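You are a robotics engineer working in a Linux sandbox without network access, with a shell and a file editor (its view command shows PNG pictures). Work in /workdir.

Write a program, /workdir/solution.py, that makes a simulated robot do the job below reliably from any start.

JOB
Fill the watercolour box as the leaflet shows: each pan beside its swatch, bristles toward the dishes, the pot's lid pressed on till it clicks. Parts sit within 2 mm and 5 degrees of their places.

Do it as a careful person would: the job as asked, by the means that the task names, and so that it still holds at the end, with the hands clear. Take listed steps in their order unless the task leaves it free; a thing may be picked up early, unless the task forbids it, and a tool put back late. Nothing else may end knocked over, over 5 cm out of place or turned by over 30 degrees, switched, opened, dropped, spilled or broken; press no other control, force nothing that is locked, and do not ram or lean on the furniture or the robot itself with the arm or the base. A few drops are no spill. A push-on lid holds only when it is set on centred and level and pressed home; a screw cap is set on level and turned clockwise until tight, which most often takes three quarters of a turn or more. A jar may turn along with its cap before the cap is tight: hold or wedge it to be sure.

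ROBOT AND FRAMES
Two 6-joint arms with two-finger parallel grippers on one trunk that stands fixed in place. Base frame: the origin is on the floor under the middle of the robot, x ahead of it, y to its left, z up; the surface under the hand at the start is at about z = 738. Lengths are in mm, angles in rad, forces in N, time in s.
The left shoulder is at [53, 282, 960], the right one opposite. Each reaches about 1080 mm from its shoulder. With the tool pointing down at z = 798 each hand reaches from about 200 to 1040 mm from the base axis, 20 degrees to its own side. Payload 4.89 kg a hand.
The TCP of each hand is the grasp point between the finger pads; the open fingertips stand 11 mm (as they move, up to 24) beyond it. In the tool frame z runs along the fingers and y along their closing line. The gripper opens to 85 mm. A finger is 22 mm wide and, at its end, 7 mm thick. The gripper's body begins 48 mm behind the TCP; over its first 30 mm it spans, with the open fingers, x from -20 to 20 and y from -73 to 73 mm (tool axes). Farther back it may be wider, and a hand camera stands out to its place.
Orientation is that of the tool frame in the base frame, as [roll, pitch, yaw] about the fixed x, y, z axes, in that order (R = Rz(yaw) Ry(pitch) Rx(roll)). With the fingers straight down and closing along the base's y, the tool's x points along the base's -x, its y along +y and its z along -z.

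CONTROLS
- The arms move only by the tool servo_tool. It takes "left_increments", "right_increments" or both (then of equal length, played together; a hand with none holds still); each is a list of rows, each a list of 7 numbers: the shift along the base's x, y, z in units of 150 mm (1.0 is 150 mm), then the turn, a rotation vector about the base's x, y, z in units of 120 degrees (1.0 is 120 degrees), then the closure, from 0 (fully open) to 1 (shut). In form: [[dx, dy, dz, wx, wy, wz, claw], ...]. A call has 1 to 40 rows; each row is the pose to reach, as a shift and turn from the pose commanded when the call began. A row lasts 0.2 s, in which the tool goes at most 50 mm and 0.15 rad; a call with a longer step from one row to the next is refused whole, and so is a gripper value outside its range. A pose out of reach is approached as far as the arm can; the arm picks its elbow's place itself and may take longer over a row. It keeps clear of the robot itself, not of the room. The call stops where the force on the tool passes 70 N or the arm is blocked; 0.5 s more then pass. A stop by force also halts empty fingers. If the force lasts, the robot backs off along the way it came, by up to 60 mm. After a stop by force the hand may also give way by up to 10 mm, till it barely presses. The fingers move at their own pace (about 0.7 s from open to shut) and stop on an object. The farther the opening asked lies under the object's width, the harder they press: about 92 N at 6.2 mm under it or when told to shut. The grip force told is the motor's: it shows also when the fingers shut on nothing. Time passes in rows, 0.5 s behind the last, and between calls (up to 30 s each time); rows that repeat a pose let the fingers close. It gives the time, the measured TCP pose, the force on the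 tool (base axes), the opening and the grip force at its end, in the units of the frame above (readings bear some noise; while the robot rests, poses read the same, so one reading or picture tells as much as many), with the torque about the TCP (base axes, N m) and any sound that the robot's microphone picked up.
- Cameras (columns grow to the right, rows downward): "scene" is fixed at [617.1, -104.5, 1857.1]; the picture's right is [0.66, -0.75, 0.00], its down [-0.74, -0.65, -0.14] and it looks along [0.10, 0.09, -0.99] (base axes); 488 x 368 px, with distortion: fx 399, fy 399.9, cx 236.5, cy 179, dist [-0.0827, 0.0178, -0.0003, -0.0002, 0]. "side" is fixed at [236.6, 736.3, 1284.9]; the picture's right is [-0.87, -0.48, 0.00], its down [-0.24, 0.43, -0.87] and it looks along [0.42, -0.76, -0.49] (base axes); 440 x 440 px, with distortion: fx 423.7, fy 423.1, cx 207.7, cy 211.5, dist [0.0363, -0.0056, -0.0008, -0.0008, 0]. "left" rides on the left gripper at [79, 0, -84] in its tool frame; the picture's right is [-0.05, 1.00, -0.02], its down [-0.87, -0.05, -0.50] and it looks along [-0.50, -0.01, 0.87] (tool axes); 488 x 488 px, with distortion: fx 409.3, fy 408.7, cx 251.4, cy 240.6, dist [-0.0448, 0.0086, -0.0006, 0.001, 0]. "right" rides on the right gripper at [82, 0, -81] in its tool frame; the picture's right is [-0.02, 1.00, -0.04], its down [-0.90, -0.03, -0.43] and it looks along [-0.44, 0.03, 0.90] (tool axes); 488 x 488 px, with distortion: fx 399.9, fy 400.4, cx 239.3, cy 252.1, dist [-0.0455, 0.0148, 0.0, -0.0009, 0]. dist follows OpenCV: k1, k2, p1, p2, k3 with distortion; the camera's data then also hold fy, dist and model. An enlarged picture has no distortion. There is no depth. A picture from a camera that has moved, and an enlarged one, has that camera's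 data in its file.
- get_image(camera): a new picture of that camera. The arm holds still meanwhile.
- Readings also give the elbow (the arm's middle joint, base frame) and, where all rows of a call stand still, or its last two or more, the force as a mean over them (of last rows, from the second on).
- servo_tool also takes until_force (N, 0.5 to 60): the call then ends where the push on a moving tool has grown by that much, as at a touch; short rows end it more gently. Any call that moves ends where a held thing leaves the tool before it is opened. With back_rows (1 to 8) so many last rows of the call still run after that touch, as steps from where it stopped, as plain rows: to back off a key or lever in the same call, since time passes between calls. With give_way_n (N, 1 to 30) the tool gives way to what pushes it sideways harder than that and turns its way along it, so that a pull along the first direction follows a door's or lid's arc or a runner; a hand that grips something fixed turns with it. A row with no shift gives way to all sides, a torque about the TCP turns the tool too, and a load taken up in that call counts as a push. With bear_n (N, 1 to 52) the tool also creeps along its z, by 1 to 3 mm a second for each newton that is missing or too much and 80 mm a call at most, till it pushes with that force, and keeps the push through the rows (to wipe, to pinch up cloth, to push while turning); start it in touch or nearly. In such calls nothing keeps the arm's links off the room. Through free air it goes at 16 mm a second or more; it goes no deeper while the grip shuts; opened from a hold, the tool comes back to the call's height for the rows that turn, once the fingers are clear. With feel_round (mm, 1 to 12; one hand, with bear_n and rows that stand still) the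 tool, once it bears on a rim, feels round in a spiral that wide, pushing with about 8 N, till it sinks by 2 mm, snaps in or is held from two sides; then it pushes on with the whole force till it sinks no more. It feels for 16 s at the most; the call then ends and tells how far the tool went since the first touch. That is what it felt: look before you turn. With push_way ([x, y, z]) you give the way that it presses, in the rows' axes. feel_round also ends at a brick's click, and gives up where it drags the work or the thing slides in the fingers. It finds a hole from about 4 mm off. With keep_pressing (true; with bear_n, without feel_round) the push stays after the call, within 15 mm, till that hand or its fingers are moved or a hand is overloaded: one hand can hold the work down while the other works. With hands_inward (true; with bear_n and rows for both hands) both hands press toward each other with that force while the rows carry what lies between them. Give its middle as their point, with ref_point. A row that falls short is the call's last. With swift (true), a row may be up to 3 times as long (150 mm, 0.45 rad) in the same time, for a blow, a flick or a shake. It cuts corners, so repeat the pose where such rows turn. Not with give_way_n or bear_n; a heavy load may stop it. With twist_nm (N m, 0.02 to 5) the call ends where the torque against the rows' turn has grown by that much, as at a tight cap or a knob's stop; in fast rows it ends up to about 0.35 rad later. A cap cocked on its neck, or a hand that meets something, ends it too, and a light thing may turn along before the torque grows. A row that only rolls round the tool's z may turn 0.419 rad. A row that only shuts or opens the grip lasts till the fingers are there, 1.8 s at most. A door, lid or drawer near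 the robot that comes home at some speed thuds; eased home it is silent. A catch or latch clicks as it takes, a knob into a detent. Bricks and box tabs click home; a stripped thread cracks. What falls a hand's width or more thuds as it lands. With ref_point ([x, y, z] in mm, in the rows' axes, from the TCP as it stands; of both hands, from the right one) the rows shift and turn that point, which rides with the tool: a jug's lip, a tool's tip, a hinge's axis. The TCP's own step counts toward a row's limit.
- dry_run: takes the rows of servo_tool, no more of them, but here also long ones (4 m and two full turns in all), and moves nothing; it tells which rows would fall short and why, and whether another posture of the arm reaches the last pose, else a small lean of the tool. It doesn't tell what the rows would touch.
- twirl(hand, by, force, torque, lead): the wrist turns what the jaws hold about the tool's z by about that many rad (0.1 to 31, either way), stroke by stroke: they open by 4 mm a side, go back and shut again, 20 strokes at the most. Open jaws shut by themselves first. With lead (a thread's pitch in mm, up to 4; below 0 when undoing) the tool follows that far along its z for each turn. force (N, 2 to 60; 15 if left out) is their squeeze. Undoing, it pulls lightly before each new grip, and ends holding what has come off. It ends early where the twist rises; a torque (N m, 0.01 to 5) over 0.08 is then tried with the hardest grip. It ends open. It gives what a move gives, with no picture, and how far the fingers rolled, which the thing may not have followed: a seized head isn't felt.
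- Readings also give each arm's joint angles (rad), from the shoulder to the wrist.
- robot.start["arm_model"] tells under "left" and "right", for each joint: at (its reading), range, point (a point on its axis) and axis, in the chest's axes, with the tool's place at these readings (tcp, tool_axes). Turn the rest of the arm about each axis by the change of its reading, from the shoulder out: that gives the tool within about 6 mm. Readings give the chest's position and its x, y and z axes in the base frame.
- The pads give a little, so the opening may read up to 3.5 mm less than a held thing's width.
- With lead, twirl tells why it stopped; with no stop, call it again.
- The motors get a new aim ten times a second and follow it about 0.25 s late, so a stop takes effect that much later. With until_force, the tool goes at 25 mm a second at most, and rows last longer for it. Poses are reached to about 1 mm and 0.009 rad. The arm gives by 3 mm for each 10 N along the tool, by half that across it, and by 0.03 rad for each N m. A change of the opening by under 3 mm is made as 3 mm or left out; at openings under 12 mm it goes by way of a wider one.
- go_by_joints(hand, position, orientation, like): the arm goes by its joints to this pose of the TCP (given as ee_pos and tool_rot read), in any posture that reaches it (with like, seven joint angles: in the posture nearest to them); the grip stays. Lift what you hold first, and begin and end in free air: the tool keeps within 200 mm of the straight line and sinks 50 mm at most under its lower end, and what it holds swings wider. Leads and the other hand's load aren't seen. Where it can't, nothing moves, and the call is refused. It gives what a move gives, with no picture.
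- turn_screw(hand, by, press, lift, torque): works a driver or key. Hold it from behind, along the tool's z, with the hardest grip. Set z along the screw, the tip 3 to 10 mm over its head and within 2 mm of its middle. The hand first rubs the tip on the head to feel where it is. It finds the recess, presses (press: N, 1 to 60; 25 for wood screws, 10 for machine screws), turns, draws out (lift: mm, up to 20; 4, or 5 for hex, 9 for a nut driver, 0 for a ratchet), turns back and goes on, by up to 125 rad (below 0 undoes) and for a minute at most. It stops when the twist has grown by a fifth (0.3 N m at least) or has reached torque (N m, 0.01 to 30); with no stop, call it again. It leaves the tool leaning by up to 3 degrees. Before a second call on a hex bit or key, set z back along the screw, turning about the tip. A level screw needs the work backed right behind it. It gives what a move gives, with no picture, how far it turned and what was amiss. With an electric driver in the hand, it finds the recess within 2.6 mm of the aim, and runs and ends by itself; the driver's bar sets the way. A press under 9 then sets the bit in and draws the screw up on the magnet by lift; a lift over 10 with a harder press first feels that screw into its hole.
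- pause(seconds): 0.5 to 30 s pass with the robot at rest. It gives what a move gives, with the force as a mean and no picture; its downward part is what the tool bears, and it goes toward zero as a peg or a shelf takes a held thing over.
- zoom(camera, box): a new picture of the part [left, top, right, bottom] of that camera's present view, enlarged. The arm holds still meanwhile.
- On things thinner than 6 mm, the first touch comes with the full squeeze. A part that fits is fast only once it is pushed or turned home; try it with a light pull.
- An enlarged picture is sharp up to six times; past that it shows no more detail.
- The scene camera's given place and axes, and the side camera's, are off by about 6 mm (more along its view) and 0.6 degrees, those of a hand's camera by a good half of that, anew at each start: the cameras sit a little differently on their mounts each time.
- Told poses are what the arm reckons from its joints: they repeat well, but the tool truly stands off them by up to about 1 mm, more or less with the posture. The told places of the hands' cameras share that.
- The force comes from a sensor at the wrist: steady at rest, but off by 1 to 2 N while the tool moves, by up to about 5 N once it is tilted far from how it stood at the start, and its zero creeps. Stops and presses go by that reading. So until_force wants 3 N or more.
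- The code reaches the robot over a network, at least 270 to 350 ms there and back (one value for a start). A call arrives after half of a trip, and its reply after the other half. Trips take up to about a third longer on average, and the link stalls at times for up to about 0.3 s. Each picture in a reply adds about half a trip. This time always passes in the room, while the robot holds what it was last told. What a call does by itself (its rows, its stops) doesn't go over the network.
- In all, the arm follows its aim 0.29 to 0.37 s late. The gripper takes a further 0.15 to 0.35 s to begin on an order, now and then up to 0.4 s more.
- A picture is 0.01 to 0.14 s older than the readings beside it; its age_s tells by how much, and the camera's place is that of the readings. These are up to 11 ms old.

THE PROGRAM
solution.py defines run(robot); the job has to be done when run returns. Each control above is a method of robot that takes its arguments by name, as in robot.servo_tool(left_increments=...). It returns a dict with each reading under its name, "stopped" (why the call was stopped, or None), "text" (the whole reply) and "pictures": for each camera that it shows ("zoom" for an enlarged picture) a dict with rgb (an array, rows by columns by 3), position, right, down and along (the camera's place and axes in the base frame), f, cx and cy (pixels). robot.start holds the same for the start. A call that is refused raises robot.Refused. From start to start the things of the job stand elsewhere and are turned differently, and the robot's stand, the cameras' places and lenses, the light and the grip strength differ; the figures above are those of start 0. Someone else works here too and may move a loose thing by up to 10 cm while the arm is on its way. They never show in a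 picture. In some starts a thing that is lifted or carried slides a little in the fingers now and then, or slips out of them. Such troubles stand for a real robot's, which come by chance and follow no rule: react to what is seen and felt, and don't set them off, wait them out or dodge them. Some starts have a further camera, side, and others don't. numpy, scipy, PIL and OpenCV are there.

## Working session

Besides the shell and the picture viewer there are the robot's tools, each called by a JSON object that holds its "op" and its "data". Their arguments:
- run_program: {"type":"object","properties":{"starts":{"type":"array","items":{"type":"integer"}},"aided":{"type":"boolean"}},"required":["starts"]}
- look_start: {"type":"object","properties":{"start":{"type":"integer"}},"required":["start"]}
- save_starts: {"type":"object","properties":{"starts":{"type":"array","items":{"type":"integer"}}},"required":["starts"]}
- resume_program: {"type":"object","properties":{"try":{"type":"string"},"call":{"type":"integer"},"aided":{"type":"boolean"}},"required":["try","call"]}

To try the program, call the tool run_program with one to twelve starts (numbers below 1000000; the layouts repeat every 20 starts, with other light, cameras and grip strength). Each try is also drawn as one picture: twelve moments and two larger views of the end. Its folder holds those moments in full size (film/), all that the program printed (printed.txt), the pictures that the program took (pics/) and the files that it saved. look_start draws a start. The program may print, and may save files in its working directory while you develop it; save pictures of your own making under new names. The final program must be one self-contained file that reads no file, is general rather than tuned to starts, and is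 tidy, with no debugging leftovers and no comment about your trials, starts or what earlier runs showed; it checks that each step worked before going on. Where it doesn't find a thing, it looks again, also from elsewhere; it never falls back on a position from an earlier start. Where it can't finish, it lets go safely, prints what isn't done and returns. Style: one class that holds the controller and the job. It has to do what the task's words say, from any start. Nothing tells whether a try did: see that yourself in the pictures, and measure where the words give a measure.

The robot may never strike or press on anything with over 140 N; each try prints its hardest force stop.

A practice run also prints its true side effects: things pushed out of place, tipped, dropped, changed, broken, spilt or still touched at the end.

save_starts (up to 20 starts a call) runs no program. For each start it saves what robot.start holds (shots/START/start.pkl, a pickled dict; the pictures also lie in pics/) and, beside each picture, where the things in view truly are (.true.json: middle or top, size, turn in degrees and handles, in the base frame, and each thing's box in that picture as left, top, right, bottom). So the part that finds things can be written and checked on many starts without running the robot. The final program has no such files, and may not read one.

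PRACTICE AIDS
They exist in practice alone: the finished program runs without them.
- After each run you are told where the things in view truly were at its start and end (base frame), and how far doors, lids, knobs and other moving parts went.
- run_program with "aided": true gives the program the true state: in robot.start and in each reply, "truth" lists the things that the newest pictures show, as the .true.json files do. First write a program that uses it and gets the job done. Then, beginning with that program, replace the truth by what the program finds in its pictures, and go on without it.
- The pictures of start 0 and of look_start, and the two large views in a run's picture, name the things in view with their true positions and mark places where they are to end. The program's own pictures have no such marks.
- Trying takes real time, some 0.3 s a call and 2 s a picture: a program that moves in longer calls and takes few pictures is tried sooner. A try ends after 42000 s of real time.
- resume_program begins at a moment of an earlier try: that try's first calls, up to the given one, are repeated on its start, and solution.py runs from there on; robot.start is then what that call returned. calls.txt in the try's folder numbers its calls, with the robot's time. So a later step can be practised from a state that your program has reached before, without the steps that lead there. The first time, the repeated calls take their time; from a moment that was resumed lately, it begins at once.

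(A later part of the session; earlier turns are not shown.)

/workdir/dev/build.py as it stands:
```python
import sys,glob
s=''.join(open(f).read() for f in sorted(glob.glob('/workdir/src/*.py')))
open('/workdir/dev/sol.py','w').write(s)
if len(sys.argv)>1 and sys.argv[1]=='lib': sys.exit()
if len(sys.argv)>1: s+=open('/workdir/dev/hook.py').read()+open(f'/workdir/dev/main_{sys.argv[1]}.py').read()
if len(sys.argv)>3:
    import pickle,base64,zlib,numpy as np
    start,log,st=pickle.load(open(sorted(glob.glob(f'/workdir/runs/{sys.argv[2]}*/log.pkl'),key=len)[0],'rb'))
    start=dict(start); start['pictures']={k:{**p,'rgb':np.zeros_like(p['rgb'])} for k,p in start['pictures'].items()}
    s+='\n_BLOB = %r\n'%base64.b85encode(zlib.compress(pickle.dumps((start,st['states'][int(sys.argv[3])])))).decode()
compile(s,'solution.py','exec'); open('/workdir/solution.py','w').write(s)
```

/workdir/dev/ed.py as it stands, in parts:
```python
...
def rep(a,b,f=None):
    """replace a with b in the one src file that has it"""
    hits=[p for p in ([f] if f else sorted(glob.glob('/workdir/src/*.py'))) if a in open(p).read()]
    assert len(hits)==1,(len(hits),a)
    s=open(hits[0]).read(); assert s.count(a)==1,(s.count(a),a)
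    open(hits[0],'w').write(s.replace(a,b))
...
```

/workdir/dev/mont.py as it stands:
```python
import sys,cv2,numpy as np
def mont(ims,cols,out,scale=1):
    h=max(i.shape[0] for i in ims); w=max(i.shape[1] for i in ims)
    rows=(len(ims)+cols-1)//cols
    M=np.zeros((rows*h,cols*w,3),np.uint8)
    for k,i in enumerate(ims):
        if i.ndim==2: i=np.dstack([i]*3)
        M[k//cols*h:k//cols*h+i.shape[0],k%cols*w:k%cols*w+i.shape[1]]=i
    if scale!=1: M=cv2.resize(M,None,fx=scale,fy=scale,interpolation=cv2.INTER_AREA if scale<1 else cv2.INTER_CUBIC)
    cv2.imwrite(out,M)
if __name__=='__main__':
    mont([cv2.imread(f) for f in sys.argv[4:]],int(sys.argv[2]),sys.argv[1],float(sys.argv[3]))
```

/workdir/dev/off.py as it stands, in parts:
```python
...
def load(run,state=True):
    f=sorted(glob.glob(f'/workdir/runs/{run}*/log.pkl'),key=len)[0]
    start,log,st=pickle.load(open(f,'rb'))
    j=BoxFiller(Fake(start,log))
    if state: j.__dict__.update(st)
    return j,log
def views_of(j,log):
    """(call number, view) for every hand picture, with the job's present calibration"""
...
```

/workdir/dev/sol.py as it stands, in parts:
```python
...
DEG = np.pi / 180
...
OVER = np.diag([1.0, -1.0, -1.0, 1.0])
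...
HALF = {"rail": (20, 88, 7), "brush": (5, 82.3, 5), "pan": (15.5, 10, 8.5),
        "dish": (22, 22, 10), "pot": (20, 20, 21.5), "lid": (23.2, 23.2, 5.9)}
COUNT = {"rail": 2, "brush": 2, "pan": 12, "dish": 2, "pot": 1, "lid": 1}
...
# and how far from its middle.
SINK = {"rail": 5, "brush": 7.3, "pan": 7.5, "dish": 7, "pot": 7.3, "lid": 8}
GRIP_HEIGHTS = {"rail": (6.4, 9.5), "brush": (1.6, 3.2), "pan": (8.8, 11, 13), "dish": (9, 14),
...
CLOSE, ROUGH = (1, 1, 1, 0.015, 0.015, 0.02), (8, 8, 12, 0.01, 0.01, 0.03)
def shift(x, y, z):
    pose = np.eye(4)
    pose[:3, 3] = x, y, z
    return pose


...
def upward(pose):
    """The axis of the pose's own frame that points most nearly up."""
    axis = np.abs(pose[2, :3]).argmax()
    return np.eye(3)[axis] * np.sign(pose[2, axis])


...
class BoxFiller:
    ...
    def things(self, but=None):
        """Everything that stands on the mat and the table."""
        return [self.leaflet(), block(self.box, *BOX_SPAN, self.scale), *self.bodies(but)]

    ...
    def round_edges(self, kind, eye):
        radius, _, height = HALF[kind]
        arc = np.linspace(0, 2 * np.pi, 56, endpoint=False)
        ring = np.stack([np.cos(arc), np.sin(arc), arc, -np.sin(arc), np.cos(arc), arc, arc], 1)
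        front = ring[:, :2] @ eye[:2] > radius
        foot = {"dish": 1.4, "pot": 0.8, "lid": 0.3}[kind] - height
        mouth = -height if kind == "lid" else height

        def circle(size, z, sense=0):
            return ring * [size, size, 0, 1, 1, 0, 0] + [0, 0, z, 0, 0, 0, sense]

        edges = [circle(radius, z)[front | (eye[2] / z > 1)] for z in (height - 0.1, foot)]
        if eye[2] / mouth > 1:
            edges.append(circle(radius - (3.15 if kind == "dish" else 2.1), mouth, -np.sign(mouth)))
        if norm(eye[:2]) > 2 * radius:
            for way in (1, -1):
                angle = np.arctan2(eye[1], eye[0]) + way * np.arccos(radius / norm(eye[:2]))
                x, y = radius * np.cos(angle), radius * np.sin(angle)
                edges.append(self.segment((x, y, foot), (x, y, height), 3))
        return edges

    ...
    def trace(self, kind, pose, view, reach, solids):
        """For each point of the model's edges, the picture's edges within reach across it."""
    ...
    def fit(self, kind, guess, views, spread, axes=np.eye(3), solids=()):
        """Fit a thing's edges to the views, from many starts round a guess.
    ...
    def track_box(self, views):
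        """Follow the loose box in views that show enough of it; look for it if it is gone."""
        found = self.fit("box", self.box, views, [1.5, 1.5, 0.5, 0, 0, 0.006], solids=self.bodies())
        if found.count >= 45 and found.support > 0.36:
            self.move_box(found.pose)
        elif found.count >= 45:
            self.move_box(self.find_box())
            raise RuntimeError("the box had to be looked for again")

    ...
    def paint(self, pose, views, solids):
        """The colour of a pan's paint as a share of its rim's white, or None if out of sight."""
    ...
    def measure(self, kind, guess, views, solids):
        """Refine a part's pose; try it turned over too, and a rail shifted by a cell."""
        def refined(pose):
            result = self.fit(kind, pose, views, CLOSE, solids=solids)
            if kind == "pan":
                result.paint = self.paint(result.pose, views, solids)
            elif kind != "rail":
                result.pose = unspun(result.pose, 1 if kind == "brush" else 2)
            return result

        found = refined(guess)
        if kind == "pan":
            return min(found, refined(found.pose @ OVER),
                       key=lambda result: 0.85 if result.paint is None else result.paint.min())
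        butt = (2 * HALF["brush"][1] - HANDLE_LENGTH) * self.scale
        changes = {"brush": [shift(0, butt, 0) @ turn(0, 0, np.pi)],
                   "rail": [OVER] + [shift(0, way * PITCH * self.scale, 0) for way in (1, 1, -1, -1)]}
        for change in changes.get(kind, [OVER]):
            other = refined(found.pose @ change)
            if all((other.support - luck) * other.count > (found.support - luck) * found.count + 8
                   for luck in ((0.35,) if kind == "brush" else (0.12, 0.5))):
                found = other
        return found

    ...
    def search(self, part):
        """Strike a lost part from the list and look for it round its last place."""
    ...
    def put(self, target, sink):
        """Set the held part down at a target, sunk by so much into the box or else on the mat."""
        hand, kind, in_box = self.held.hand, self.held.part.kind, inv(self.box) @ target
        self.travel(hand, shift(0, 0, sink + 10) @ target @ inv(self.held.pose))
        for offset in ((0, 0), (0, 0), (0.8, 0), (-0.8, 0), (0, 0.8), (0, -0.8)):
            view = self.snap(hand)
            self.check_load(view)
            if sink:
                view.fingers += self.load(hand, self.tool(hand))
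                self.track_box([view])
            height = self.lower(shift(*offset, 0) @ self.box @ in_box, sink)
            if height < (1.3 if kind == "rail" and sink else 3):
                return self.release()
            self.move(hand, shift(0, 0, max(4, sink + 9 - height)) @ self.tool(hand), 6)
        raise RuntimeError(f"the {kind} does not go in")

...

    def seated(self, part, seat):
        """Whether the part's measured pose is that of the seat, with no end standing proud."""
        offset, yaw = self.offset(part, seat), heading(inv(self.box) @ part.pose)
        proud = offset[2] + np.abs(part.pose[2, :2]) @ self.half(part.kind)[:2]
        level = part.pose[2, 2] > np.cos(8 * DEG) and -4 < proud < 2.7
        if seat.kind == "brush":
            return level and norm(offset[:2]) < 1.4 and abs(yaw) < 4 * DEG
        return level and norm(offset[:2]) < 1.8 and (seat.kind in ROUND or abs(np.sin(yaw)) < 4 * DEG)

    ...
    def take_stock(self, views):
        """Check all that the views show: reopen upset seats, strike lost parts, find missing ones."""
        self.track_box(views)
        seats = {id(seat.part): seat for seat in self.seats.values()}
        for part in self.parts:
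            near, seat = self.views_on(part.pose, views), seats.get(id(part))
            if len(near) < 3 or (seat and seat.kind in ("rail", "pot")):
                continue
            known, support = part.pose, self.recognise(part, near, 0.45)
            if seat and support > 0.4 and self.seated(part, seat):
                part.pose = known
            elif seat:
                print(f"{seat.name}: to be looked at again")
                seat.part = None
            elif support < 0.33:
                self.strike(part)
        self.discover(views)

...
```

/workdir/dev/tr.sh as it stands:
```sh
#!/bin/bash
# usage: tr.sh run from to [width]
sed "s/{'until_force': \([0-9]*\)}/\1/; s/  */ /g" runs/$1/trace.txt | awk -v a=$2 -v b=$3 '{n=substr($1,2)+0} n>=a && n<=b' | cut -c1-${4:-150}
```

```bash
cd /workdir && cat dev/ed.py && python - <<'EOF'
import sys; sys.path.insert(0,'dev')
from ed import *
rep('a_head','''"pot": (20, 20, 21.5), "lid": (23.2, 23.2, 5.9)}''','''"pot": (20, 20, 21), "lid": (23.2, 23.2, 5.5)}''')
rep('a_head','''"pot": 7.3, "lid": 8}''','''"pot": 7, "lid": 7}''')
rep('c_see','''        foot = {"dish": 1.4, "pot": 0.8, "lid": 0.3}[kind] - height
        mouth = -height if kind == "lid" else height
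''','''        top, foot = height - 0.2, (0 if kind == "lid" else 2.3) - height
        mouth = foot if kind == "lid" else top
''')
rep('c_see','for z in (height - 0.1, foot)]','for z in (top, foot)]')
rep('d_box','''        if found.count >= 45 and found.support > 0.36:
''','''        if found.support > (0.36 if found.count >= 45 else 0.7):
''')
rep('h_job','''    def seated(self, part, seat):''','''    def seated(self, part, seat, tilt=3 * DEG):''')
rep('h_job','np.cos(8 * DEG)','np.cos(tilt)')
rep('h_job','support > 0.4 and self.seated(part, seat):','support > 0.4 and self.seated(part, seat, 8 * DEG):')
EOF
python dev/build.py e4 017_start110 516; grep -h -B3 "jaws" runs/017*/trace.txt | grep -c move; python - <<'EOF'
import glob,re
H=[]
for f in sorted(glob.glob('/workdir/runs/01[67]*/trace.txt')):
    L=open(f).read().split('\n'); kind=None
    for i,l in enumerate(L):
        m=re.search(r' pick (left|right) (\w+)',l)
        if m: kind=m.group(2)
        m=re.search(r"move \w+ \{'until_force': 8\} (\w+) left \[(.*?)\]",l)
        if m and kind=='rail' and 'move' not in L[i+1]: H.append(round(-float(m.group(2).split()[2])-4.5,1))
print(sorted(H))
EOF
```

```text
import glob
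def rep(a,b,f=None):
    """replace a with b in the one src file that has it"""
    hits=[p for p in ([f] if f else sorted(glob.glob('/workdir/src/*.py'))) if a in open(p).read()]
    assert len(hits)==1,(len(hits),a)
    s=open(hits[0]).read(); assert s.count(a)==1,(s.count(a),a)
    open(hits[0],'w').write(s.replace(a,b))
def method(name,text):
    """replace a whole method"""
    import re
    for p in sorted(glob.glob('/workdir/src/*.py')):
        s=open(p).read(); m=re.search(r'(    @staticmethod\n)?    def %s\('%name,s)
        if m:
            e=re.compile(r'\n\n(?=    def |    @|    # ---|\n?def |\Z)').search(s,m.end())
            open(p,'w').write(s[:m.start()]+(text.strip('\n')+'\n\n' if text else '')+s[e.end():]); return
    raise KeyError(name)
1047
[-0.7, -0.7, -0.7, -0.6, -0.6, -0.5, -0.4, -0.4, -0.4, -0.4, -0.4, -0.3, -0.3, -0.3, -0.3, -0.3, -0.3, -0.3, -0.3, -0.3, -0.2, -0.2, -0.2, -0.2, -0.2, -0.2, -0.2, -0.1, -0.1, -0.1, -0.1, -0.1, -0.1, -0.1, -0.1, 0.0, 0.0, 0.0, 0.0, 0.2, 0.2]Traceback (most recent call last):
  File "<stdin>", line 3, in <module>
  File "/workdir/dev/ed.py", line 4, in rep
    hits=[p for p in ([f] if f else sorted(glob.glob('/workdir/src/*.py'))) if a in open(p).read()]
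                                                                                    ~~~~^^^
FileNotFoundError: [Errno 2] No such file or directory: '"pot": (20, 20, 21), "lid": (23.2, 23.2, 5.5)}'
```

{"op": "resume_program", "data": {"try": "017_start110", "call": 530, "aided": true}}

```text
start 110: the program ran to its end; ended at 1129 s after 8 calls; force stops 0; side effects: the hand isn't clear of paintbox pot; picture: runs/021_start110/film.png
truly, at the start (base frame, mm): pan rail middle [945.0, 323.0, 745.0], turned 151.0 degrees; pan rail middle [796.0, 389.0, 747.0], turned -61.0 degrees; blue paint pan middle [774.0, -397.0, 748.0], turned -58.0 degrees; red paint pan middle [626.0, -249.0, 738.0], turned 1.0 degrees; black paint pan middle [623.0, -328.0, 740.0], turned 173.0 degrees; beige paint pan middle [631.0, -389.0, 743.0], turned 122.0 degrees; yellow paint pan middle [806.0, -320.0, 748.0], turned 143.0 degrees; teal paint pan middle [775.0, -194.0, 748.0], turned -157.0 degrees; pink paint pan middle [832.0, -276.0, 748.0], turned 62.0 degrees; brown paint pan middle [746.0, -324.0, 748.0], turned -4.0 degrees; green paint pan middle [879.0, -381.0, 748.0], turned 99.0 degrees; grey paint pan middle [744.0, -269.0, 748.0], turned -175.0 degrees; orange paint pan middle [654.0, -117.0, 748.0], turned -54.0 degrees; purple paint pan middle [837.0, -193.0, 748.0], turned -35.0 degrees; paint dish middle [922.0, -119.0, 750.0], turned -8.0 degrees; paint dish middle [903.0, -316.0, 750.0], turned -15.0 degrees
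truly, at the end (base frame, mm): pan rail middle [828.0, 37.0, 760.0], turned 94.0 degrees; pan rail middle [736.0, 30.0, 760.0], turned -86.0 degrees; blue paint pan middle [827.0, 51.0, 768.0], turned 94.0 degrees; red paint pan middle [735.0, 44.0, 768.0], turned 94.0 degrees; black paint pan middle [833.0, -32.0, 768.0], turned -86.0 degrees; beige paint pan middle [740.0, -39.0, 768.0], turned -85.0 degrees; yellow paint pan middle [730.0, 100.0, 768.0], turned 94.0 degrees; teal paint pan middle [825.0, 79.0, 768.0], turned -86.0 degrees; pink paint pan middle [737.0, 17.0, 768.0], turned 94.0 degrees; brown paint pan middle [829.0, 23.0, 768.0], turned -86.0 degrees; green paint pan middle [823.0, 106.0, 768.0], turned 94.0 degrees; grey paint pan middle [831.0, -5.0, 768.0], turned -86.0 degrees; orange paint pan middle [732.0, 72.0, 768.0], turned 94.0 degrees; purple paint pan middle [739.0, -11.0, 768.0], turned 94.0 degrees; paint dish middle [792.0, -108.0, 761.0], turned 4.0 degrees; paint dish middle [740.0, -111.0, 761.0], turned -1.0 degrees
up t 1128.8 [ 838.7 -103.7  821.8 -179.5   12.8  155.5] F [0.3, -0.9, -0.3] M [0.15, 0.04, cpu 1 calls 8 t 1128.8
```

```bash
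cd /workdir && cat runs/021_start110/trace.txt | cut -c1-400
```

```text
above t 1104.8 [ 832.5  -99.2  801.8 -179.8   12.5  153. ] F [1.2, -1.2, 0.1] M [0.21, 0.16, -0.02] w 38.7 [([826.0, 38.0, 760.0], 0), ([733.0, 32.0, 760.0], 0), ([788.0, -107.0, 761.0], 0), ([736.0, -109.0, 761.0], 0)]
t: 1123.4 | the left tool went since the first touch: [5.2, -1.4, -0.1]['stopped', 'text', 't', 'the left tool went since the first touch', 'truth', 'pictures']
felt t 1123.4 [ 838.9 -101.7  795.4 -179.8   13.   156. ] F [0.7, 5.5, 5.6] M [0.29, 0.17, 0.02] w 38.7 [([828.0, 37.0, 760.0], 0), ([736.0, 30.0, 760.0], 0), ([792.0, -108.0, 761.0], 0), ([740.0, -111.0, 761.0], 0)]
#5 t=1126   jaws left 47.9 -> 48.0 0.0 F [1.2, -1.1, -0.1]
open t 1126.0 [ 838.8 -101.6  795.4 -179.9   13.   155.9] F [1.2, -1.1, -0.1] M [0.19, 0.16, -0.01] w 48.0 [([828.0, 37.0, 760.0], 0), ([736.0, 30.0, 760.0], 0), ([792.0, -108.0, 761.0], 0), ([740.0, -111.0, 761.0], 0)]
up t 1128.8 [ 838.7 -103.7  821.8 -179.5   12.8  155.5] F [0.3, -0.9, -0.3] M [0.15, 0.04, -0.03] w 48.4 [([828.0, 37.0, 760.0], 0), ([736.0, 30.0, 760.0], 0), ([792.0, -108.0, 761.0], 0), ([740.0, -111.0, 761.0], 0)]
```

```bash
cd /workdir && python - <<'EOF'
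import sys; sys.path.insert(0,'dev')
from ed import *
rep('''"pot": (20, 20, 21.5), "lid": (23.2, 23.2, 5.9)}''','''"pot": (20, 20, 21), "lid": (23.2, 23.2, 5.5)}''')
rep('''"pot": 7.3, "lid": 8}''','''"pot": 7, "lid": 7}''')
rep('''        foot = {"dish": 1.4, "pot": 0.8, "lid": 0.3}[kind] - height
        mouth = -height if kind == "lid" else height
''','''        top, foot = height - 0.2, (0 if kind == "lid" else 2.3) - height
        mouth = foot if kind == "lid" else top
''')
rep('for z in (height - 0.1, foot)]','for z in (top, foot)]')
rep('''        if found.count >= 45 and found.support > 0.36:
''','''        if found.support > (0.36 if found.count >= 45 else 0.7):
''')
rep('''    def seated(self, part, seat):''','''    def seated(self, part, seat, tilt=3 * DEG):''')
rep('np.cos(8 * DEG)','np.cos(tilt)')
rep('support > 0.4 and self.seated(part, seat):','support > 0.4 and self.seated(part, seat, 8 * DEG):')
rep('''            if height < (1.3 if kind == "rail" and sink else 3):''','''            if height < (1.3 if sink and kind in ("rail", "dish", "pot") else 3):''')
EOF
cat src/f_plan.py; for r in 108 112; do echo == $r; grep -E "PRINT|pick (l|r)|until_force': 8" runs/017_start$r/trace.txt | sed "s/{'until_force': \([0-9]*\)}/\1/; s/  */ /g" | awk '/PRINT/{print;next} / pick /{p=$0;next} {split($0,a,"[][]"); n=split(a[2],b," "); if (b[3]<-5.7 && p ~ /pan/) {print substr(p,1,140); print substr($0,1,70)}}' | cut -c1-140; done
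```

```text
    # ------------------------------------------------------------------ planning

    def grips(self, part, target):
        """Ways to hold a part that suit how it lies and how it is to end: (cost, pose, width).

        The pose is the tool's in the part's frame. A part that is to be rolled by a quarter
        turn is held slantwise, so that the fingertips stay above both of its resting faces."""
        half, up, next_up = self.half(part.kind), upward(part.pose), upward(target)
        rolled = up @ next_up < 0.5
        spun = part.kind in ROUND and up[2] != 0 and not rolled
        for yaw in np.arange(0, 360, 15 if spun else 90) * DEG:
            closing = turn(*up * yaw)[:3, :3] @ np.roll(up, 1)
            width = 2 * (half[0] if spun else np.abs(closing) @ half)
            if width > 60 or abs(closing @ next_up) > 0.1:
                continue
            along = next_up if rolled else np.cross(up, closing) * np.sign(closing.sum() + 0.01)
            if rolled:
                choices = [(abs(slant - 45) / 20, slant, 1.8, 0) for slant in (45, 36, 54, 28, 62)]
            else:
                heights = GRIP_HEIGHTS[part.kind] if up[2] > 0 else (4, 9, 13)
                choices = [(abs(slant) / 5 + 5 * i + 0.3 * j, slant, height * self.scale, offset)
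                           for slant in (0, 12, -12, 24, -24) for i, height in enumerate(heights)
                           for j, offset in enumerate(GRIP_OFFSETS.get(part.kind, [0]))]
            for cost, slant, height, offset in choices:
                ahead = -np.cos(slant * DEG) * up - np.sin(slant * DEG) * along
                side = np.cross(closing, ahead)
                tip = sum((height - np.abs(way) @ half + PAD_HALF_WIDTH * abs(side @ way)) * way
                          for way in ([up, next_up] if rolled else [up]))
                pose = shift(*(tip + offset * self.scale * along - self.fingertip(width) * ahead))
                pose[:3, :3] = np.transpose([side, closing, ahead])
                yield cost, pose, width

    def room(self, hand, pose, width, solids):
        """The clearance that the open fingers can have round a part, and the opening for it."""
        best = (-np.inf, width)
        for margin in (4.5, 3, 2, 1.2):
            if best[0] >= margin:
                break
            gripper = self.gripper(hand, width + 2 * margin) + self.fingers(width)[:2]
            gap = self.gap(gripper, solids, pose)
            if gap > 0:
                gap = self.gap(gripper, solids, shift(0, 0, 3.5) @ pose)
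            best = max(best, (min(gap, margin), width + 2 * margin))
        return best

    def strain(self, hand, pose):
        """How awkward a pose is for an arm: far out, or with the camera turned outward."""
        out = self.outward(hand, pose[:3, 3] - 250 * pose[:3, 2])
        return 1 + unit(out) @ pose[:3, 0] + max(0, norm(out) - 860) / 40

    def staleness(self, pose):
        """How often a grip has been tried at this spot; the very same pose counts for more."""
        steps = [inv(tried) @ pose for tried in self.tried_grips if norm(tried[:3, 3] - pose[:3, 3]) < 30]
        return sum(3 + 1.5 * (step[0, 0] > 0.99) for step in steps
                   if abs(step[1, 1]) > 0.95 and norm(apply(step, TIP) - TIP) < 10)

    def access(self, hand, pose, width, solids, leans=(0,)):
        """How the hand can get to a pose, leaning outward if it has to, or None."""
        out, tip = self.outward(hand, pose[:3, 3]), apply(pose, [0, 0, self.fingertip(width)])
        for lean in np.multiply(leans, DEG):
            tipped = shift(*tip) @ turn(*np.cross(unit(out), [0, 0, lean])) @ shift(*-tip)
            leaning = shift(0, 0, 6 * lean) @ tipped @ pose
            if self.strain(hand, leaning) < 5 and self.posture(hand, leaning) is not None:
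                room, opening = self.room(hand, leaning, width, solids)
                if room > -0.3 and all(self.posture(hand, near, 0.1) is not None
                                       for near in (shift(0, 0, 40) @ leaning, leaning @ HOVER)):
                    return SimpleNamespace(pose=leaning, opening=opening,
                                           cost=40 * lean + max(0, 3 - room) ** 2)
        return None

    def plan(self, part, targets):
        """The easiest way to take a part to one of the targets, or None."""
        solids, tried, options = self.obstacles(but=part), {}, []

        def access(hand, pose, width, leans):
            key = (hand, len(leans), *pose[:3].round(2).ravel())
            if key not in tried:
                tried[key] = self.access(hand, pose, width, solids, leans)
            return tried[key]

        for (cost, grip, width), hand in product(self.grips(part, targets[0]), SIDE):
            take = part.pose @ grip
            cost += (hand != self.hand) + self.strain(hand, take) + self.staleness(take)
            options += [SimpleNamespace(part=part, hand=hand, grip=grip, width=width, target=target,
                                        cost=cost + self.strain(hand, target @ grip))
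                        for target in targets]
        best = None
        for option in sorted(options, key=lambda option: option.cost):
            if best and option.cost >= best.cost:
                break
            option.take = access(option.hand, part.pose @ option.grip, option.width, (0, 3, 6, 10))
            leave = option.take and access(option.hand, option.target @ option.grip, option.width, (0,))
            if leave:
                option.cost += option.take.cost + leave.cost
                best = option if not best or option.cost < best.cost else best
        return best

    def stagings(self, part, lying):
        """Poses at free places on the mat, between the arms, in which to set a part down."""
        solids = self.things(but=part)
        low, high = np.multiply(MAT_SPAN, self.scale)
        spots = apply(self.mat, list(product(np.arange(low[0] + 30, high[0] - 30, 15),
                                             np.arange(low[1] + 30, high[1] - 30, 15), [high[2]])))
        spots[:, 2] -= self.lowest(self.body(part.kind, lying))
        poses, taken = [], []
        for spot in sorted(spots, key=lambda at: max(norm(self.outward(hand, at)) for hand in SIDE)):
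            if len(taken) < 4 and all(norm(spot - other) > 70 for other in taken):
                turned = [placed(self.mat @ turn(0, 0, yaw * DEG) @ lying, spot)
                          for yaw in range(0, 360, 30)]
                free = [pose for pose in turned if self.gap(self.body(part.kind, pose), solids) > 17]
                poses, taken = poses + free, taken + [spot] * bool(free)
        return poses

    def detour(self, part):
        """A plan that rolls a tipped part toward upright or sets a part down for the other hand."""
        up = upward(part.pose)
        ways = [up] if up[2] > 0 else [np.eye(3)[2], up] if up[2] == 0 else [
            *(way * np.eye(3)[np.argmin(HALF[part.kind][:2])] for way in (1, -1)), up]
        for way in ways:
            targets = [pose for pose in self.stagings(part, facing_up(way))
                       if way is not up or norm(between(pose, part.pose) * [1, 1, 1, 60, 60, 60]) > 40]
            plan = targets and self.plan(part, targets)
            if plan:
                return plan
        return None

    def way_round(self, part):
        """A detour for a part, or else for a loose one beside it that may keep the fingers off."""
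        def apart(other):
            return self.gap(self.body(part.kind, part.pose), self.body(other.kind, other.pose))

        for other in sorted(self.loose(), key=apart):
            plan = apart(other) < 14 and self.detour(other)
            if plan:
                return plan
        raise RuntimeError(f"there is no way to take hold of the {part.kind}")

== 108
#42 t=90 PRINT box at [753.3 7.9 762.5], turned -5.67 deg, scale 0.9515, scatter 0.22 mm
#285 t=576 pick right pan cost 1.5 w 29.5 open 38.5 [ 718.8 -264.4 776.6 179.8 0.2 173.2] -> [ 799.5 16.1 796.2 -180. 0. -95.8]
#294 t=598 move right 8 stopped left [ 0.1 -0. -5.9] F [0.0, -0.2, 0.0
#310 t=629 PRINT far pan 5: the pan slipped out of the fingers
#325 t=654 pick right pan cost 1.6 w 29.5 open 35.5 [ 707.5 -192.6 776.5 180. 0.2 -154.6] -> [ 793.7 -36. 796.2 -180. 0. -95.8]
#335 t=673 move right 8 stopped left [ 0.2 -0.1 -10. ] F [0.0, -0.2, -
#478 t=968 PRINT near pan 6: the pan slipped out of the fingers
#519 t=1048 PRINT near pan 6: the pan cannot be made out in the fingers
#590 t=1204 PRINT near pan 6: the pan cannot be made out in the fingers
#633 t=1298 pick right pan cost 17.9 w 29.5 open 38.5 [ 614. -59.6 779.3 177.8 24.5 -158. ] -> [ 701.2 -65.2 798.6 -180. 24. -95.8]
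#642 t=1319 move right 8 stopped left [ 0.1 -0.4 -8.4] F [0.4, 0.8, -0
#756 t=1541 PRINT The box is filled.
== 112
#43 t=99 PRINT box at [ 682.9 -107.1 764.8], turned -4.41 deg, scale 0.9329, scatter 0.28 mm
#224 t=486 pick right pan cost 0.6 w 18.7 open 27.7 [ 701.6 -462. 779.9 178.9 -0.4 101.5] -> [ 724.6 -125.3 798.8 180. 0. 175.5]
#235 t=513 move right 8 stopped left [ 0.3 -0.1 -6.1] F [0.1, -0.1, 1.
#343 t=747 pick right pan cost 0.4 w 18.7 open 27.7 [ 642.1 -364.5 780.4 -179.9 -0.1 120. ] -> [ 637.2 -118.6 798.8 180. 0. 175.6]
#352 t=768 move right 8 stopped left [ -0.5 -0. -13.1] F [-0.1, 0.1, 0
#343 t=747 pick right pan cost 0.4 w 18.7 open 27.7 [ 642.1 -364.5 780.4 -179.9 -0.1 120. ] -> [ 637.2 -118.6 798.8 180. 0. 175.6]
#357 t=777 move right 8 stopped left [ 0.5 -0.7 -6.7] F [-0.4, -0.2, 0
#571 t=1231 PRINT The box is filled.
```

```bash
cd /workdir && bash dev/tr.sh 017_start108 478 645 150 | grep -vE "seated|settle|fit inspect|track_box|move right 7 free|advance" ; cd dev; python - <<'EOF'
from off import *
j,log=load('017_start108'); V={v.call:v for v in views_of(j,log)}
cs=[c for c in V if 490<c<642]; print(cs)
sel=[c for c in cs if 498<c<525][-5:]+[c for c in cs if 570<c<592][-5:]
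ims=[cv2.resize(V[c].rgb[...,::-1],(360,360)) for c in sel]; print(sel)
cv2.imwrite('../v/a.png',np.vstack([np.hstack(ims[:5]),np.hstack(ims[5:])]))
EOF
```

```text
#478 t=968 PRINT near pan 6: the pan slipped out of the fingers
#478 t=968 recover
#479 t=970 search pan [ 619.8 -240.8 807. -4. -0.3 93.5]
#479 t=970 strike pan [ 619.8 -240.8 807. -4. -0.3 93.5]
#489 t=983 discover [('pan', 656, -265, 754, 179, 1, 87, 0.72)] missing {}
#493 t=991 inspect True pan [ 655.8 -265.7 752.5 179.3 -0.1 87.2] None
#493 t=991 pick right pan cost 0.6 w 29.5 open 38.5 [ 672.5 -266.6 771.1 179.9 -44.3 177.3] -> [ 606.5 -61.7 771.8 -180. 45. -155.7]
#495 t=995 fit pick pan 1 sup 0.83 n 79 moved [ 0.2 0. -0. 0. 0.1 0. ]
#497 t=1000 jaws right 24.5 -> 29.2 35.9 F [-0.8, 0.7, -1.1]
#500 t=1008 fit check_load pan 1 sup 0.91 n 59 moved [-0. -0. 0.1 -0.3 0.4 0. ]
#500 t=1008 fit check_load pan 1 sup 0.92 n 59 moved [-0.9 -0.4 0.2 -0.4 0.7 0. ]
#502 t=1013 move right 8 stopped left [ 0.1 -0.2 -5.4] F [1.2, 1.6, 0.8] []
#503 t=1014 jaws right 38.5 -> 38.0 0.1 F [1.4, 1.5, -0.5]
#510 t=1028 inspect True pan [624.9 -53.1 755.1 -89.4 -1.3 114.4] [0.77 0.72 0.71]
#510 t=1028 pick right pan cost 0.6 w 29.5 open 38.5 [ 608.5 -61. 772.2 178.2 44.4 -156.8] -> [ 638.8 -47.2 771.8 -180. -45. -155.7]
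#512 t=1032 fit pick pan 1 sup 0.56 n 109 moved [-0. 0.3 0. -0.1 -0.1 0.8]
#516 t=1040 jaws right 24.5 -> 29.6 36.1 F [1.0, 1.1, 0.0]
#519 t=1048 fit check_load pan 1 sup 0.33 n 89 moved [ 0.3 0.2 -0.3 0.2 -0.5 0.1]
#519 t=1048 fit check_load pan 1 sup 0.43 n 91 moved [-0.2 -0.2 -3.8 3.2 -6.8 0.2]
#519 t=1048 PRINT near pan 6: the pan cannot be made out in the fingers
#519 t=1048 recover
#522 t=1058 move right 5 stopped left [ -0.1 -0.1 -11.9] F [-1.3, -0.1, -0.1] []
#523 t=1059 jaws right 38.5 -> 38.4 0.0 F [-1.4, 0.0, -0.8]
#528 t=1069 inspect True pan [623.7 -53.7 751.9 179.8 -1.3 115.4] None
#528 t=1069 pick right pan cost 8.0 w 29.5 open 38.5 [ 637.7 -47.4 772.8 179.1 -43.9 -153.8] -> [ 608.1 -61. 772.9 -180. 36. -155.7]
#530 t=1076 fit pick pan 1 sup 0.90 n 79 moved [-0.3 0.5 -0. -0. 0. -0.4]
#533 t=1082 jaws right 24.5 -> 29.2 36.0 F [-1.2, 0.3, -1.0]
#536 t=1091 fit check_load pan 1 sup 0.87 n 60 moved [-0.1 -0.1 -0. -0.1 -0. 0. ]
#536 t=1091 fit check_load pan 1 sup 0.90 n 59 moved [-1.2 -0.6 0.1 -0.1 0.1 0. ]
#538 t=1095 move right 8 stopped left [-0. -0. -4.9] F [2.0, 1.4, 0.1] []
#539 t=1097 jaws right 38.5 -> 38.4 0.0 F [1.5, 1.1, -0.5]
#546 t=1111 inspect True pan [624.8 -53.5 754.7 -89.4 -1.2 114.5] [0.7 0.66 0.66]
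#546 t=1111 pick right pan cost 4.1 w 29.5 open 38.5 [ 609.9 -60.6 773. 178.5 35.4 -156.4] -> [ 633.9 -130.6 770.1 180. -54. 174.3]
#548 t=1114 fit pick pan 1 sup 0.54 n 121 moved [ 0.1 0.4 0.1 -0. -0. 0.1]
#551 t=1121 jaws right 24.5 -> 29.6 35.6 F [1.0, 0.8, -0.6]
#554 t=1128 fit check_load pan 1 sup 0.47 n 84 moved [ 0.2 -0.1 -0.2 0. -0.2 0.1]
#554 t=1128 fit check_load pan 1 sup 0.49 n 82 moved [ 0.6 -0.1 0.8 -0. -0.6 0.2]
#556 t=1133 move right 8 free left [-0.4 -0.2 -1.9] F [-2.7, 0.4, 4.4] []
#557 t=1135 jaws right 38.5 -> 38.4 0.0 F [-1.6, 1.0, -1.2]
#562 t=1144 inspect True pan [ 616.4 -128.5 752.7 179.2 -0.5 84.8] None
#562 t=1144 pick right pan cost 0.6 w 29.5 open 38.5 [ 633. -130.2 771.3 179.3 -44.2 175.3] -> [ 606.5 -61.7 771.8 -180. 45. -155.7]
#564 t=1148 fit pick pan 1 sup 0.83 n 79 moved [ 0.2 -0.1 -0. 0. 0.1 -0.3]
#568 t=1156 jaws right 24.5 -> 29.2 36.9 F [-1.4, 0.9, -1.3]
#571 t=1164 fit check_load pan 1 sup 0.97 n 59 moved [-0.1 -0. -0. -0.2 0.5 0. ]
#571 t=1164 fit check_load pan 1 sup 0.99 n 59 moved [-0.9 -0.4 0.1 -0.3 0.7 0. ]
#573 t=1168 move right 8 stopped left [ 0.2 0.4 -5.3] F [1.0, 1.6, 0.2] []
#574 t=1170 jaws right 38.5 -> 38.4 0.0 F [0.9, 1.2, -0.8]
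#581 t=1184 inspect True pan [625.2 -53.5 755. -89.4 -1.2 114.9] [0.71 0.67 0.66]
#581 t=1184 pick right pan cost 8.1 w 29.5 open 38.5 [ 608.8 -61.5 772.1 178.3 44.4 -156.3] -> [ 638.8 -47.2 771.8 -180. -45. -155.7]
#583 t=1188 fit pick pan 1 sup 0.51 n 109 moved [ 0.2 0.3 0.1 -0. -0.1 0.5]
#587 t=1195 jaws right 24.5 -> 29.6 36.3 F [1.3, 1.3, -0.6]
#590 t=1204 fit check_load pan 1 sup 0.38 n 89 moved [ 0.2 0.1 -0.1 0.1 -0.2 0.1]
#590 t=1204 fit check_load pan 1 sup 0.52 n 93 moved [ 1.2 0.6 6.1 -2.2 4.9 0.2]
#590 t=1204 PRINT near pan 6: the pan cannot be made out in the fingers
#590 t=1204 recover
#593 t=1213 move right 5 stopped left [ 0.3 0.2 -12.4] F [-1.3, 0.6, -0.4] []
#594 t=1215 jaws right 38.5 -> 38.4 0.1 F [-1.3, 0.7, -1.2]
#599 t=1224 inspect True pan [623.6 -54.3 752.4 179.6 -1.4 115.4] None
#599 t=1224 pick right pan cost 3.6 w 29.5 open 38.5 [ 639. -47.4 770.9 178.1 -44.6 -153.2] -> [ 606.5 -61.7 771.8 -180. 45. -155.7]
#601 t=1229 fit pick pan 1 sup 0.88 n 79 moved [-0. 0.3 -0. -0. 0.1 -0.4]
#603 t=1234 jaws right 24.5 -> 29.6 36.7 F [-0.8, 0.5, -1.3]
#606 t=1243 fit check_load pan 1 sup 0.92 n 59 moved [-0.1 -0.1 -0.1 -0.1 0.2 0. ]
#606 t=1243 fit check_load pan 1 sup 0.93 n 59 moved [-0.7 -0.3 -0.1 -0.2 0.3 0. ]
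#610 t=1250 move right 8 stopped left [-0.4 0.1 -5. ] F [0.7, 1.2, -0.1] []
#611 t=1251 jaws right 38.5 -> 38.0 0.0 F [0.9, 1.5, -1.1]
#616 t=1261 inspect True pan [624. -53.8 755. 90.4 -2.3 114. ] None
#616 t=1261 pick right pan cost 8.1 w 29.5 open 38.5 [ 641.2 -46.8 771.9 176.7 -45.4 -153.7] -> [ 607.8 -61.2 771.8 -180. 45. -155.7]
#618 t=1266 fit pick pan 1 sup 0.67 n 106 moved [ 0.1 0. -0. 0. -0. -0.7]
#620 t=1271 jaws right 24.5 -> 29.6 36.4 F [-1.4, 0.7, -1.1]
#623 t=1279 fit check_load pan 1 sup 0.88 n 59 moved [ 0.1 0.1 0.2 0.4 -0.8 0. ]
#623 t=1279 fit check_load pan 1 sup 0.94 n 59 moved [ 1.6 0.7 -0.1 0.8 -1.7 0. ]
#627 t=1286 move right 8 stopped left [-0.6 0.2 -4.8] F [1.4, 1.5, -0.4] []
#628 t=1288 jaws right 38.5 -> 38.4 0.0 F [1.3, 1.3, -0.9]
#633 t=1298 inspect True pan [625. -54. 752.8 -0.5 -2. 113. ] [0.98 0.78 0.65]
#633 t=1298 pick right pan cost 17.9 w 29.5 open 38.5 [ 614. -59.6 779.3 177.8 24.5 -158. ] -> [ 701.2 -65.2 798.6 -180. 24. -95.8]
#635 t=1303 fit pick pan 1 sup 0.80 n 121 moved [ 0. 0.4 0.1 -0.1 -0.1 0.8]
#637 t=1308 jaws right 24.5 -> 29.6 36.0 F [0.6, 0.2, -0.5]
#640 t=1314 fit check_load pan 1 sup 0.56 n 106 moved [ 0.2 0.2 0.1 -0.5 0. 0. ]
#640 t=1314 fit check_load pan 1 sup 0.65 n 105 moved [ 0. -0.9 1. 0.6 -0.1 0.1]
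#642 t=1319 move right 8 stopped left [ 0.1 -0.4 -8.4] F [0.4, 0.8, -0.2] []
#644 t=1320 fit check_load pan 1 sup 0.57 n 105 moved [ 0.1 0. 0.1 0.3 -0.1 0.1]
#644 t=1320 fit check_load pan 1 sup 0.59 n 105 moved [ 0.1 -0.5 0.4 0.4 -0.1 0.1]
[491, 493, 495, 500, 506, 508, 510, 512, 519, 526, 528, 530, 536, 542, 544, 546, 548, 554, 560, 562, 564, 571, 577, 579, 581, 583, 590, 597, 599, 601, 606, 614, 616, 618, 623, 631, 633, 635, 640]
[506, 508, 510, 512, 519, 577, 579, 581, 583, 590]
```

View /workdir/v/a.png

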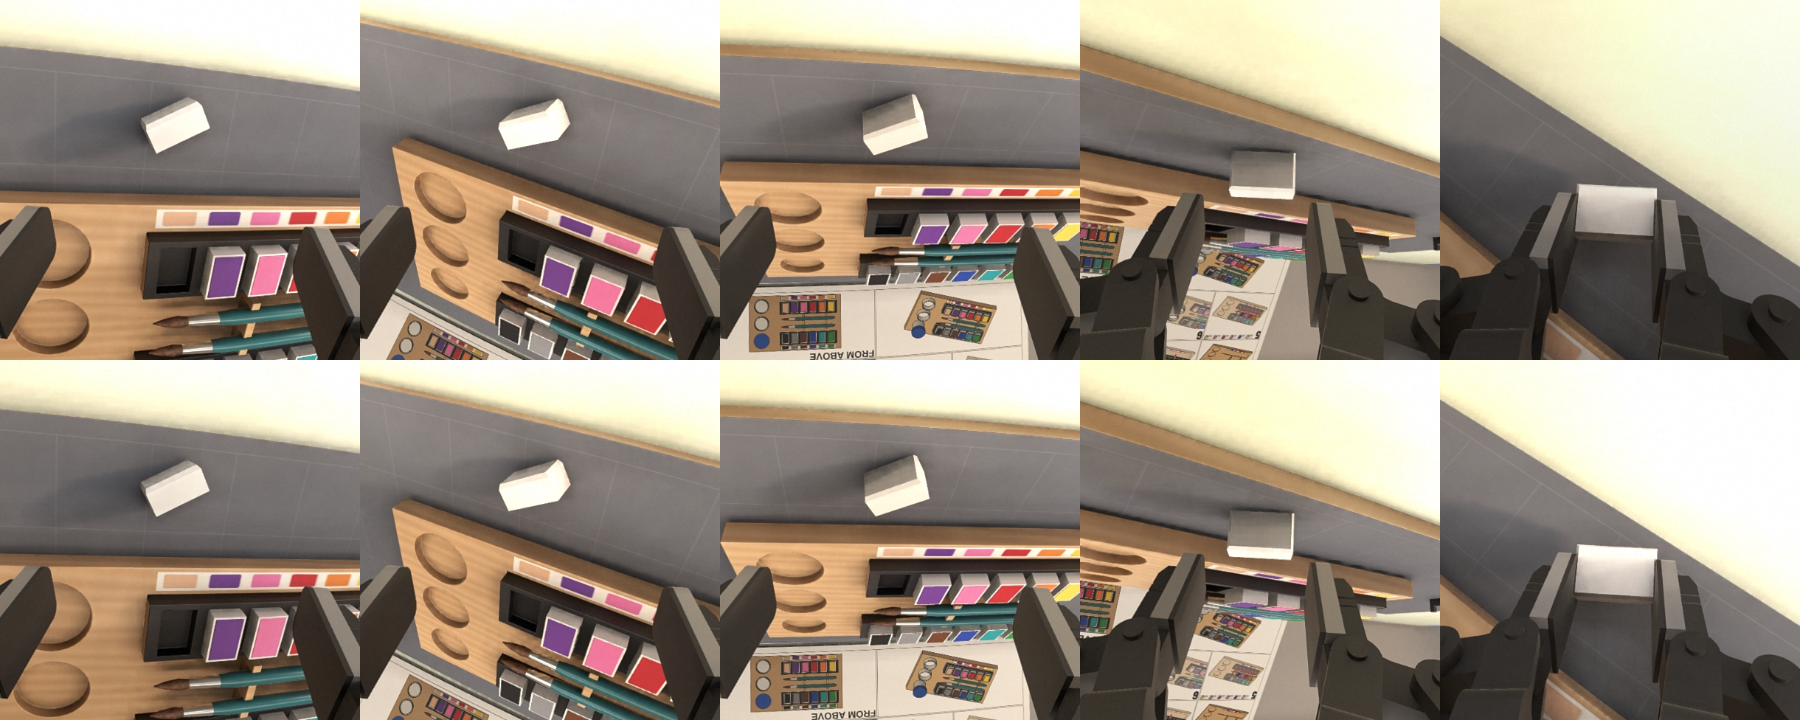

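```bash
cd /workdir/dev && cat > fl.py <<'EOF'
"""paleness of both faces of every inspected pan that is not upright"""
from off import *
import re
from multiprocessing import Pool
def one(run):
    L=open(f'../runs/{run}/trace.txt').read().split('\n'); todo=[]; up=[]
    for i,l in enumerate(L):
        m=re.search(r'#(\d+) .*inspect True pan \[(.*?)\] (.*)',l)
        if m:
            p=np.array(m.group(2).split(),float); T=shift(*p[:3]); T[:3,:3]=Rotation.from_euler('xyz',p[3:],degrees=True).as_matrix()
            if T[2,2]<.7: todo.append((int(m.group(1)),T))
            elif m.group(3)!='None': q=np.array(m.group(3).strip('[]').split(),float); up.append(2*q.min()-q.max())
    out=[]
    if todo:
        j,log=load(run); st=j.states; V=views_of(j,log)
        for c,T in todo:
            k=max(s for s in st if 0<s<c); j.__dict__.update(st[k]); vs=[v for v in V if k<v.call<=c]
            solids=j.things(but=min(j.parts,key=lambda q:norm(q.pose[:3,3]-T[:3,3]))); s=f'{run} {c} up {T[2,2]:.0f}'
            for g in (T,T@OVER):
                f=j.fit('pan',g,vs,CLOSE,solids=solids); q=j.paint(f.pose,vs,solids)
                s+=f' | sup {f.support:.2f} '+('None' if q is None else f'{2*q.min()-q.max():.2f} {q}')
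            out.append(s)
    return out,max(up,default=0)
if __name__=='__main__':
    runs=[f.split('/')[-1] for f in sorted(glob.glob('../runs/01[67]*'))]
    with Pool(2) as P: R=P.map(one,runs)
    print(*sum([r[0] for r in R],[]),sep='\n'); print(np.array([r[1] for r in R]))
EOF
python fl.py
```

```text
016_start14 396 up -0 | sup 0.68 0.11 [0.36 0.26 0.23] | sup 0.45 0.97 [1.01 1.01 0.99]
016_start14 404 up -0 | sup 0.68 0.11 [0.36 0.27 0.23] | sup 0.44 0.98 [1.02 1.02 1.  ]
016_start14 859 up 0 | sup 0.65 -0.19 [0.63 0.37 0.22] | sup 0.51 0.48 [0.53 0.51 0.51]
016_start14 910 up -0 | sup 0.60 None | sup 0.42 0.95 [0.97 0.96 0.96]
016_start16 538 up 1 | sup 0.75 0.61 [0.63 0.63 0.64] | sup 0.71 None
016_start2 369 up -1 | sup 0.83 None | sup 0.58 1.05 [1.08 1.09 1.07]
016_start2 384 up 0 | sup 0.72 None | sup 0.50 0.89 [0.91 0.91 0.9 ]
016_start2 443 up -0 | sup 0.46 0.63 [0.67 0.65 0.65] | sup 0.58 None
016_start2 489 up 0 | sup 0.61 None | sup 0.44 1.08 [1.09 1.11 1.09]
016_start2 687 up -0 | sup 0.67 None | sup 0.45 1.04 [1.05 1.05 1.05]
016_start2 708 up -1 | sup 0.73 None | sup 0.48 1.04 [1.04 1.04 1.04]
016_start2 725 up -0 | sup 0.70 None | sup 0.47 0.92 [0.94 0.95 0.93]
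016_start2 759 up -0 | sup 0.67 0.35 [0.88 0.74 0.62] | sup 0.61 None
016_start4 544 up -0 | sup 0.75 -0.02 [0.2  0.43 0.22] | sup 0.62 0.55 [0.6  0.58 0.58]
016_start4 554 up 0 | sup 0.72 -0.02 [0.21 0.44 0.23] | sup 0.56 0.48 [0.57 0.55 0.53]
016_start4 564 up -0 | sup 0.74 -0.03 [0.2  0.44 0.23] | sup 0.57 0.46 [0.55 0.54 0.51]
016_start4 574 up -0 | sup 0.72 -0.02 [0.2  0.42 0.22] | sup 0.58 0.53 [0.63 0.6  0.58]
016_start4 584 up 0 | sup 0.69 -0.00 [0.2  0.41 0.22] | sup 0.58 0.48 [0.58 0.55 0.53]
016_start4 594 up -0 | sup 0.72 -0.03 [0.2  0.44 0.22] | sup 0.57 0.48 [0.55 0.53 0.51]
016_start4 605 up 0 | sup 0.71 -0.02 [0.19 0.41 0.21] | sup 0.58 0.48 [0.56 0.54 0.52]
016_start4 615 up -0 | sup 0.71 -0.04 [0.2  0.44 0.22] | sup 0.57 0.50 [0.6  0.58 0.55]
016_start4 625 up -0 | sup 0.76 0.02 [0.2  0.39 0.21] | sup 0.56 0.64 [0.68 0.67 0.66]
016_start4 640 up -0 | sup 0.89 None | sup 0.81 None
016_start4 702 up -1 | sup 0.94 None | sup 0.63 1.02 [1.06 1.06 1.04]
016_start4 717 up -1 | sup 0.87 None | sup 0.60 0.98 [1.   1.   0.99]
016_start4 736 up 0 | sup 0.74 None | sup 0.65 None
016_start4 813 up 0 | sup 0.78 0.55 [0.58 0.59 0.61] | sup 0.72 None
016_start4 971 up -1 | sup 0.90 None | sup 0.58 0.97 [1.   0.99 0.98]
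016_start4 987 up 0 | sup 0.75 None | sup 0.63 None
016_start9 364 up 1 | sup 0.71 -0.19 [0.22 0.63 0.35] | sup 0.67 None
016_start9 851 up -1 | sup 0.67 None | sup 0.47 None
016_start9 860 up -1 | sup 0.56 None | sup 0.69 None
016_start9 984 up -0 | sup 0.68 -0.02 [0.7  0.38 0.34] | sup 0.49 0.66 [0.72 0.71 0.69]
016_start9 999 up -0 | sup 0.72 -0.38 [0.77 0.25 0.2 ] | sup 0.55 0.64 [0.77 0.74 0.71]
017_start108 493 up -1 | sup 0.79 None | sup 0.59 0.95 [0.99 0.97 0.98]
017_start108 510 up 0 | sup 0.47 0.66 [0.77 0.73 0.72] | sup 0.67 None
017_start108 528 up -1 | sup 0.64 None | sup 0.45 1.02 [1.04 1.04 1.05]
017_start108 546 up 0 | sup 0.50 0.62 [0.7  0.66 0.66] | sup 0.72 None
017_start108 562 up -1 | sup 0.78 None | sup 0.58 0.98 [1.   0.99 0.99]
017_start108 581 up 0 | sup 0.49 0.62 [0.72 0.68 0.67] | sup 0.73 None
017_start108 599 up -1 | sup 0.68 None | sup 0.48 1.02 [1.04 1.04 1.06]
017_start108 616 up -0 | sup 0.78 None | sup 0.57 0.86 [0.88 0.88 0.87]
017_start110 325 up -0 | sup 0.78 0.21 [0.22 0.22 0.23] | sup 0.66 None
017_start112 444 up -0 | sup 0.68 None | sup 0.49 0.98 [1.   1.   0.99]
017_start34 230 up -0 | sup 0.67 0.05 [0.4  0.29 0.23] | sup 0.46 0.86 [0.9  0.9  0.88]
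017_start34 447 up -0 | sup 0.78 -0.00 [0.46 0.29 0.58] | sup 0.69 None
017_start34 465 up -0 | sup 0.78 None | sup 0.58 0.95 [0.99 0.99 0.97]
[0.   0.6  0.57 0.59 0.   0.   0.6  0.61 0.59 0.54 0.51 0.58 0.56 0.57 0.64 0.61 0.63 0.59 0.6  0.56]
```

```bash
cd /workdir && python - <<'EOF'
import sys; sys.path.insert(0,'dev')
from ed import *
rep('''            return min(found, refined(found.pose @ OVER),
                       key=lambda result: 0.85 if result.paint is None else result.paint.min())
''','''            # On its side, a pan's shaded bottom is as dark as paint, so the edges count too.
            weight = 0 if upward(found.pose)[2] else 3
            return max(found, refined(found.pose @ OVER), key=lambda pan: weight * pan.support
                       - (0.85 if pan.paint is None else pan.paint.min()))
''')
EOF
cat dev/main_drop.py; awk 'length>100{c++} END{print c}' src/*.py
```

```text
def _main(j):
    import sys
    rng = np.random.default_rng(int(j.robot.start["pictures"]["scene"]["rgb"].sum()) + 1); done = set()
    def meddle(name, k):
        if name != "servo_tool" or not j.held or sys._getframe(3).f_code.co_name != "travel" or sys._getframe(4).f_code.co_name != "put": return k
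        seat = j.unfilled()[0]
        if seat.name in done: return k
        done.add(seat.name)
        if rng.random() > (0.45 if seat.kind == "pan" else 0.7): return k
        key = j.held.hand + "_increments"; rows = k[key]; n = int(len(rows) * rng.uniform(0.3, 0.85))
        rows = [list(r) for r in (rows + [rows[-1]] * 4)[:n + 3]]
        for r in rows[n:]: r[6] = 1 - (j.held.width + 7) / WIDE
        job_out[0].append(f"#{len(j.robot.log)} DROP {seat.name}")
        return {**k, key: rows}
    j.robot.meddle = meddle
    lay = j.lay_out
    def lay_out(v):
        lay(v)
        for s in j.seats.values(): s.turns = 16
    j.lay_out = lay_out
    j.run()
29
```

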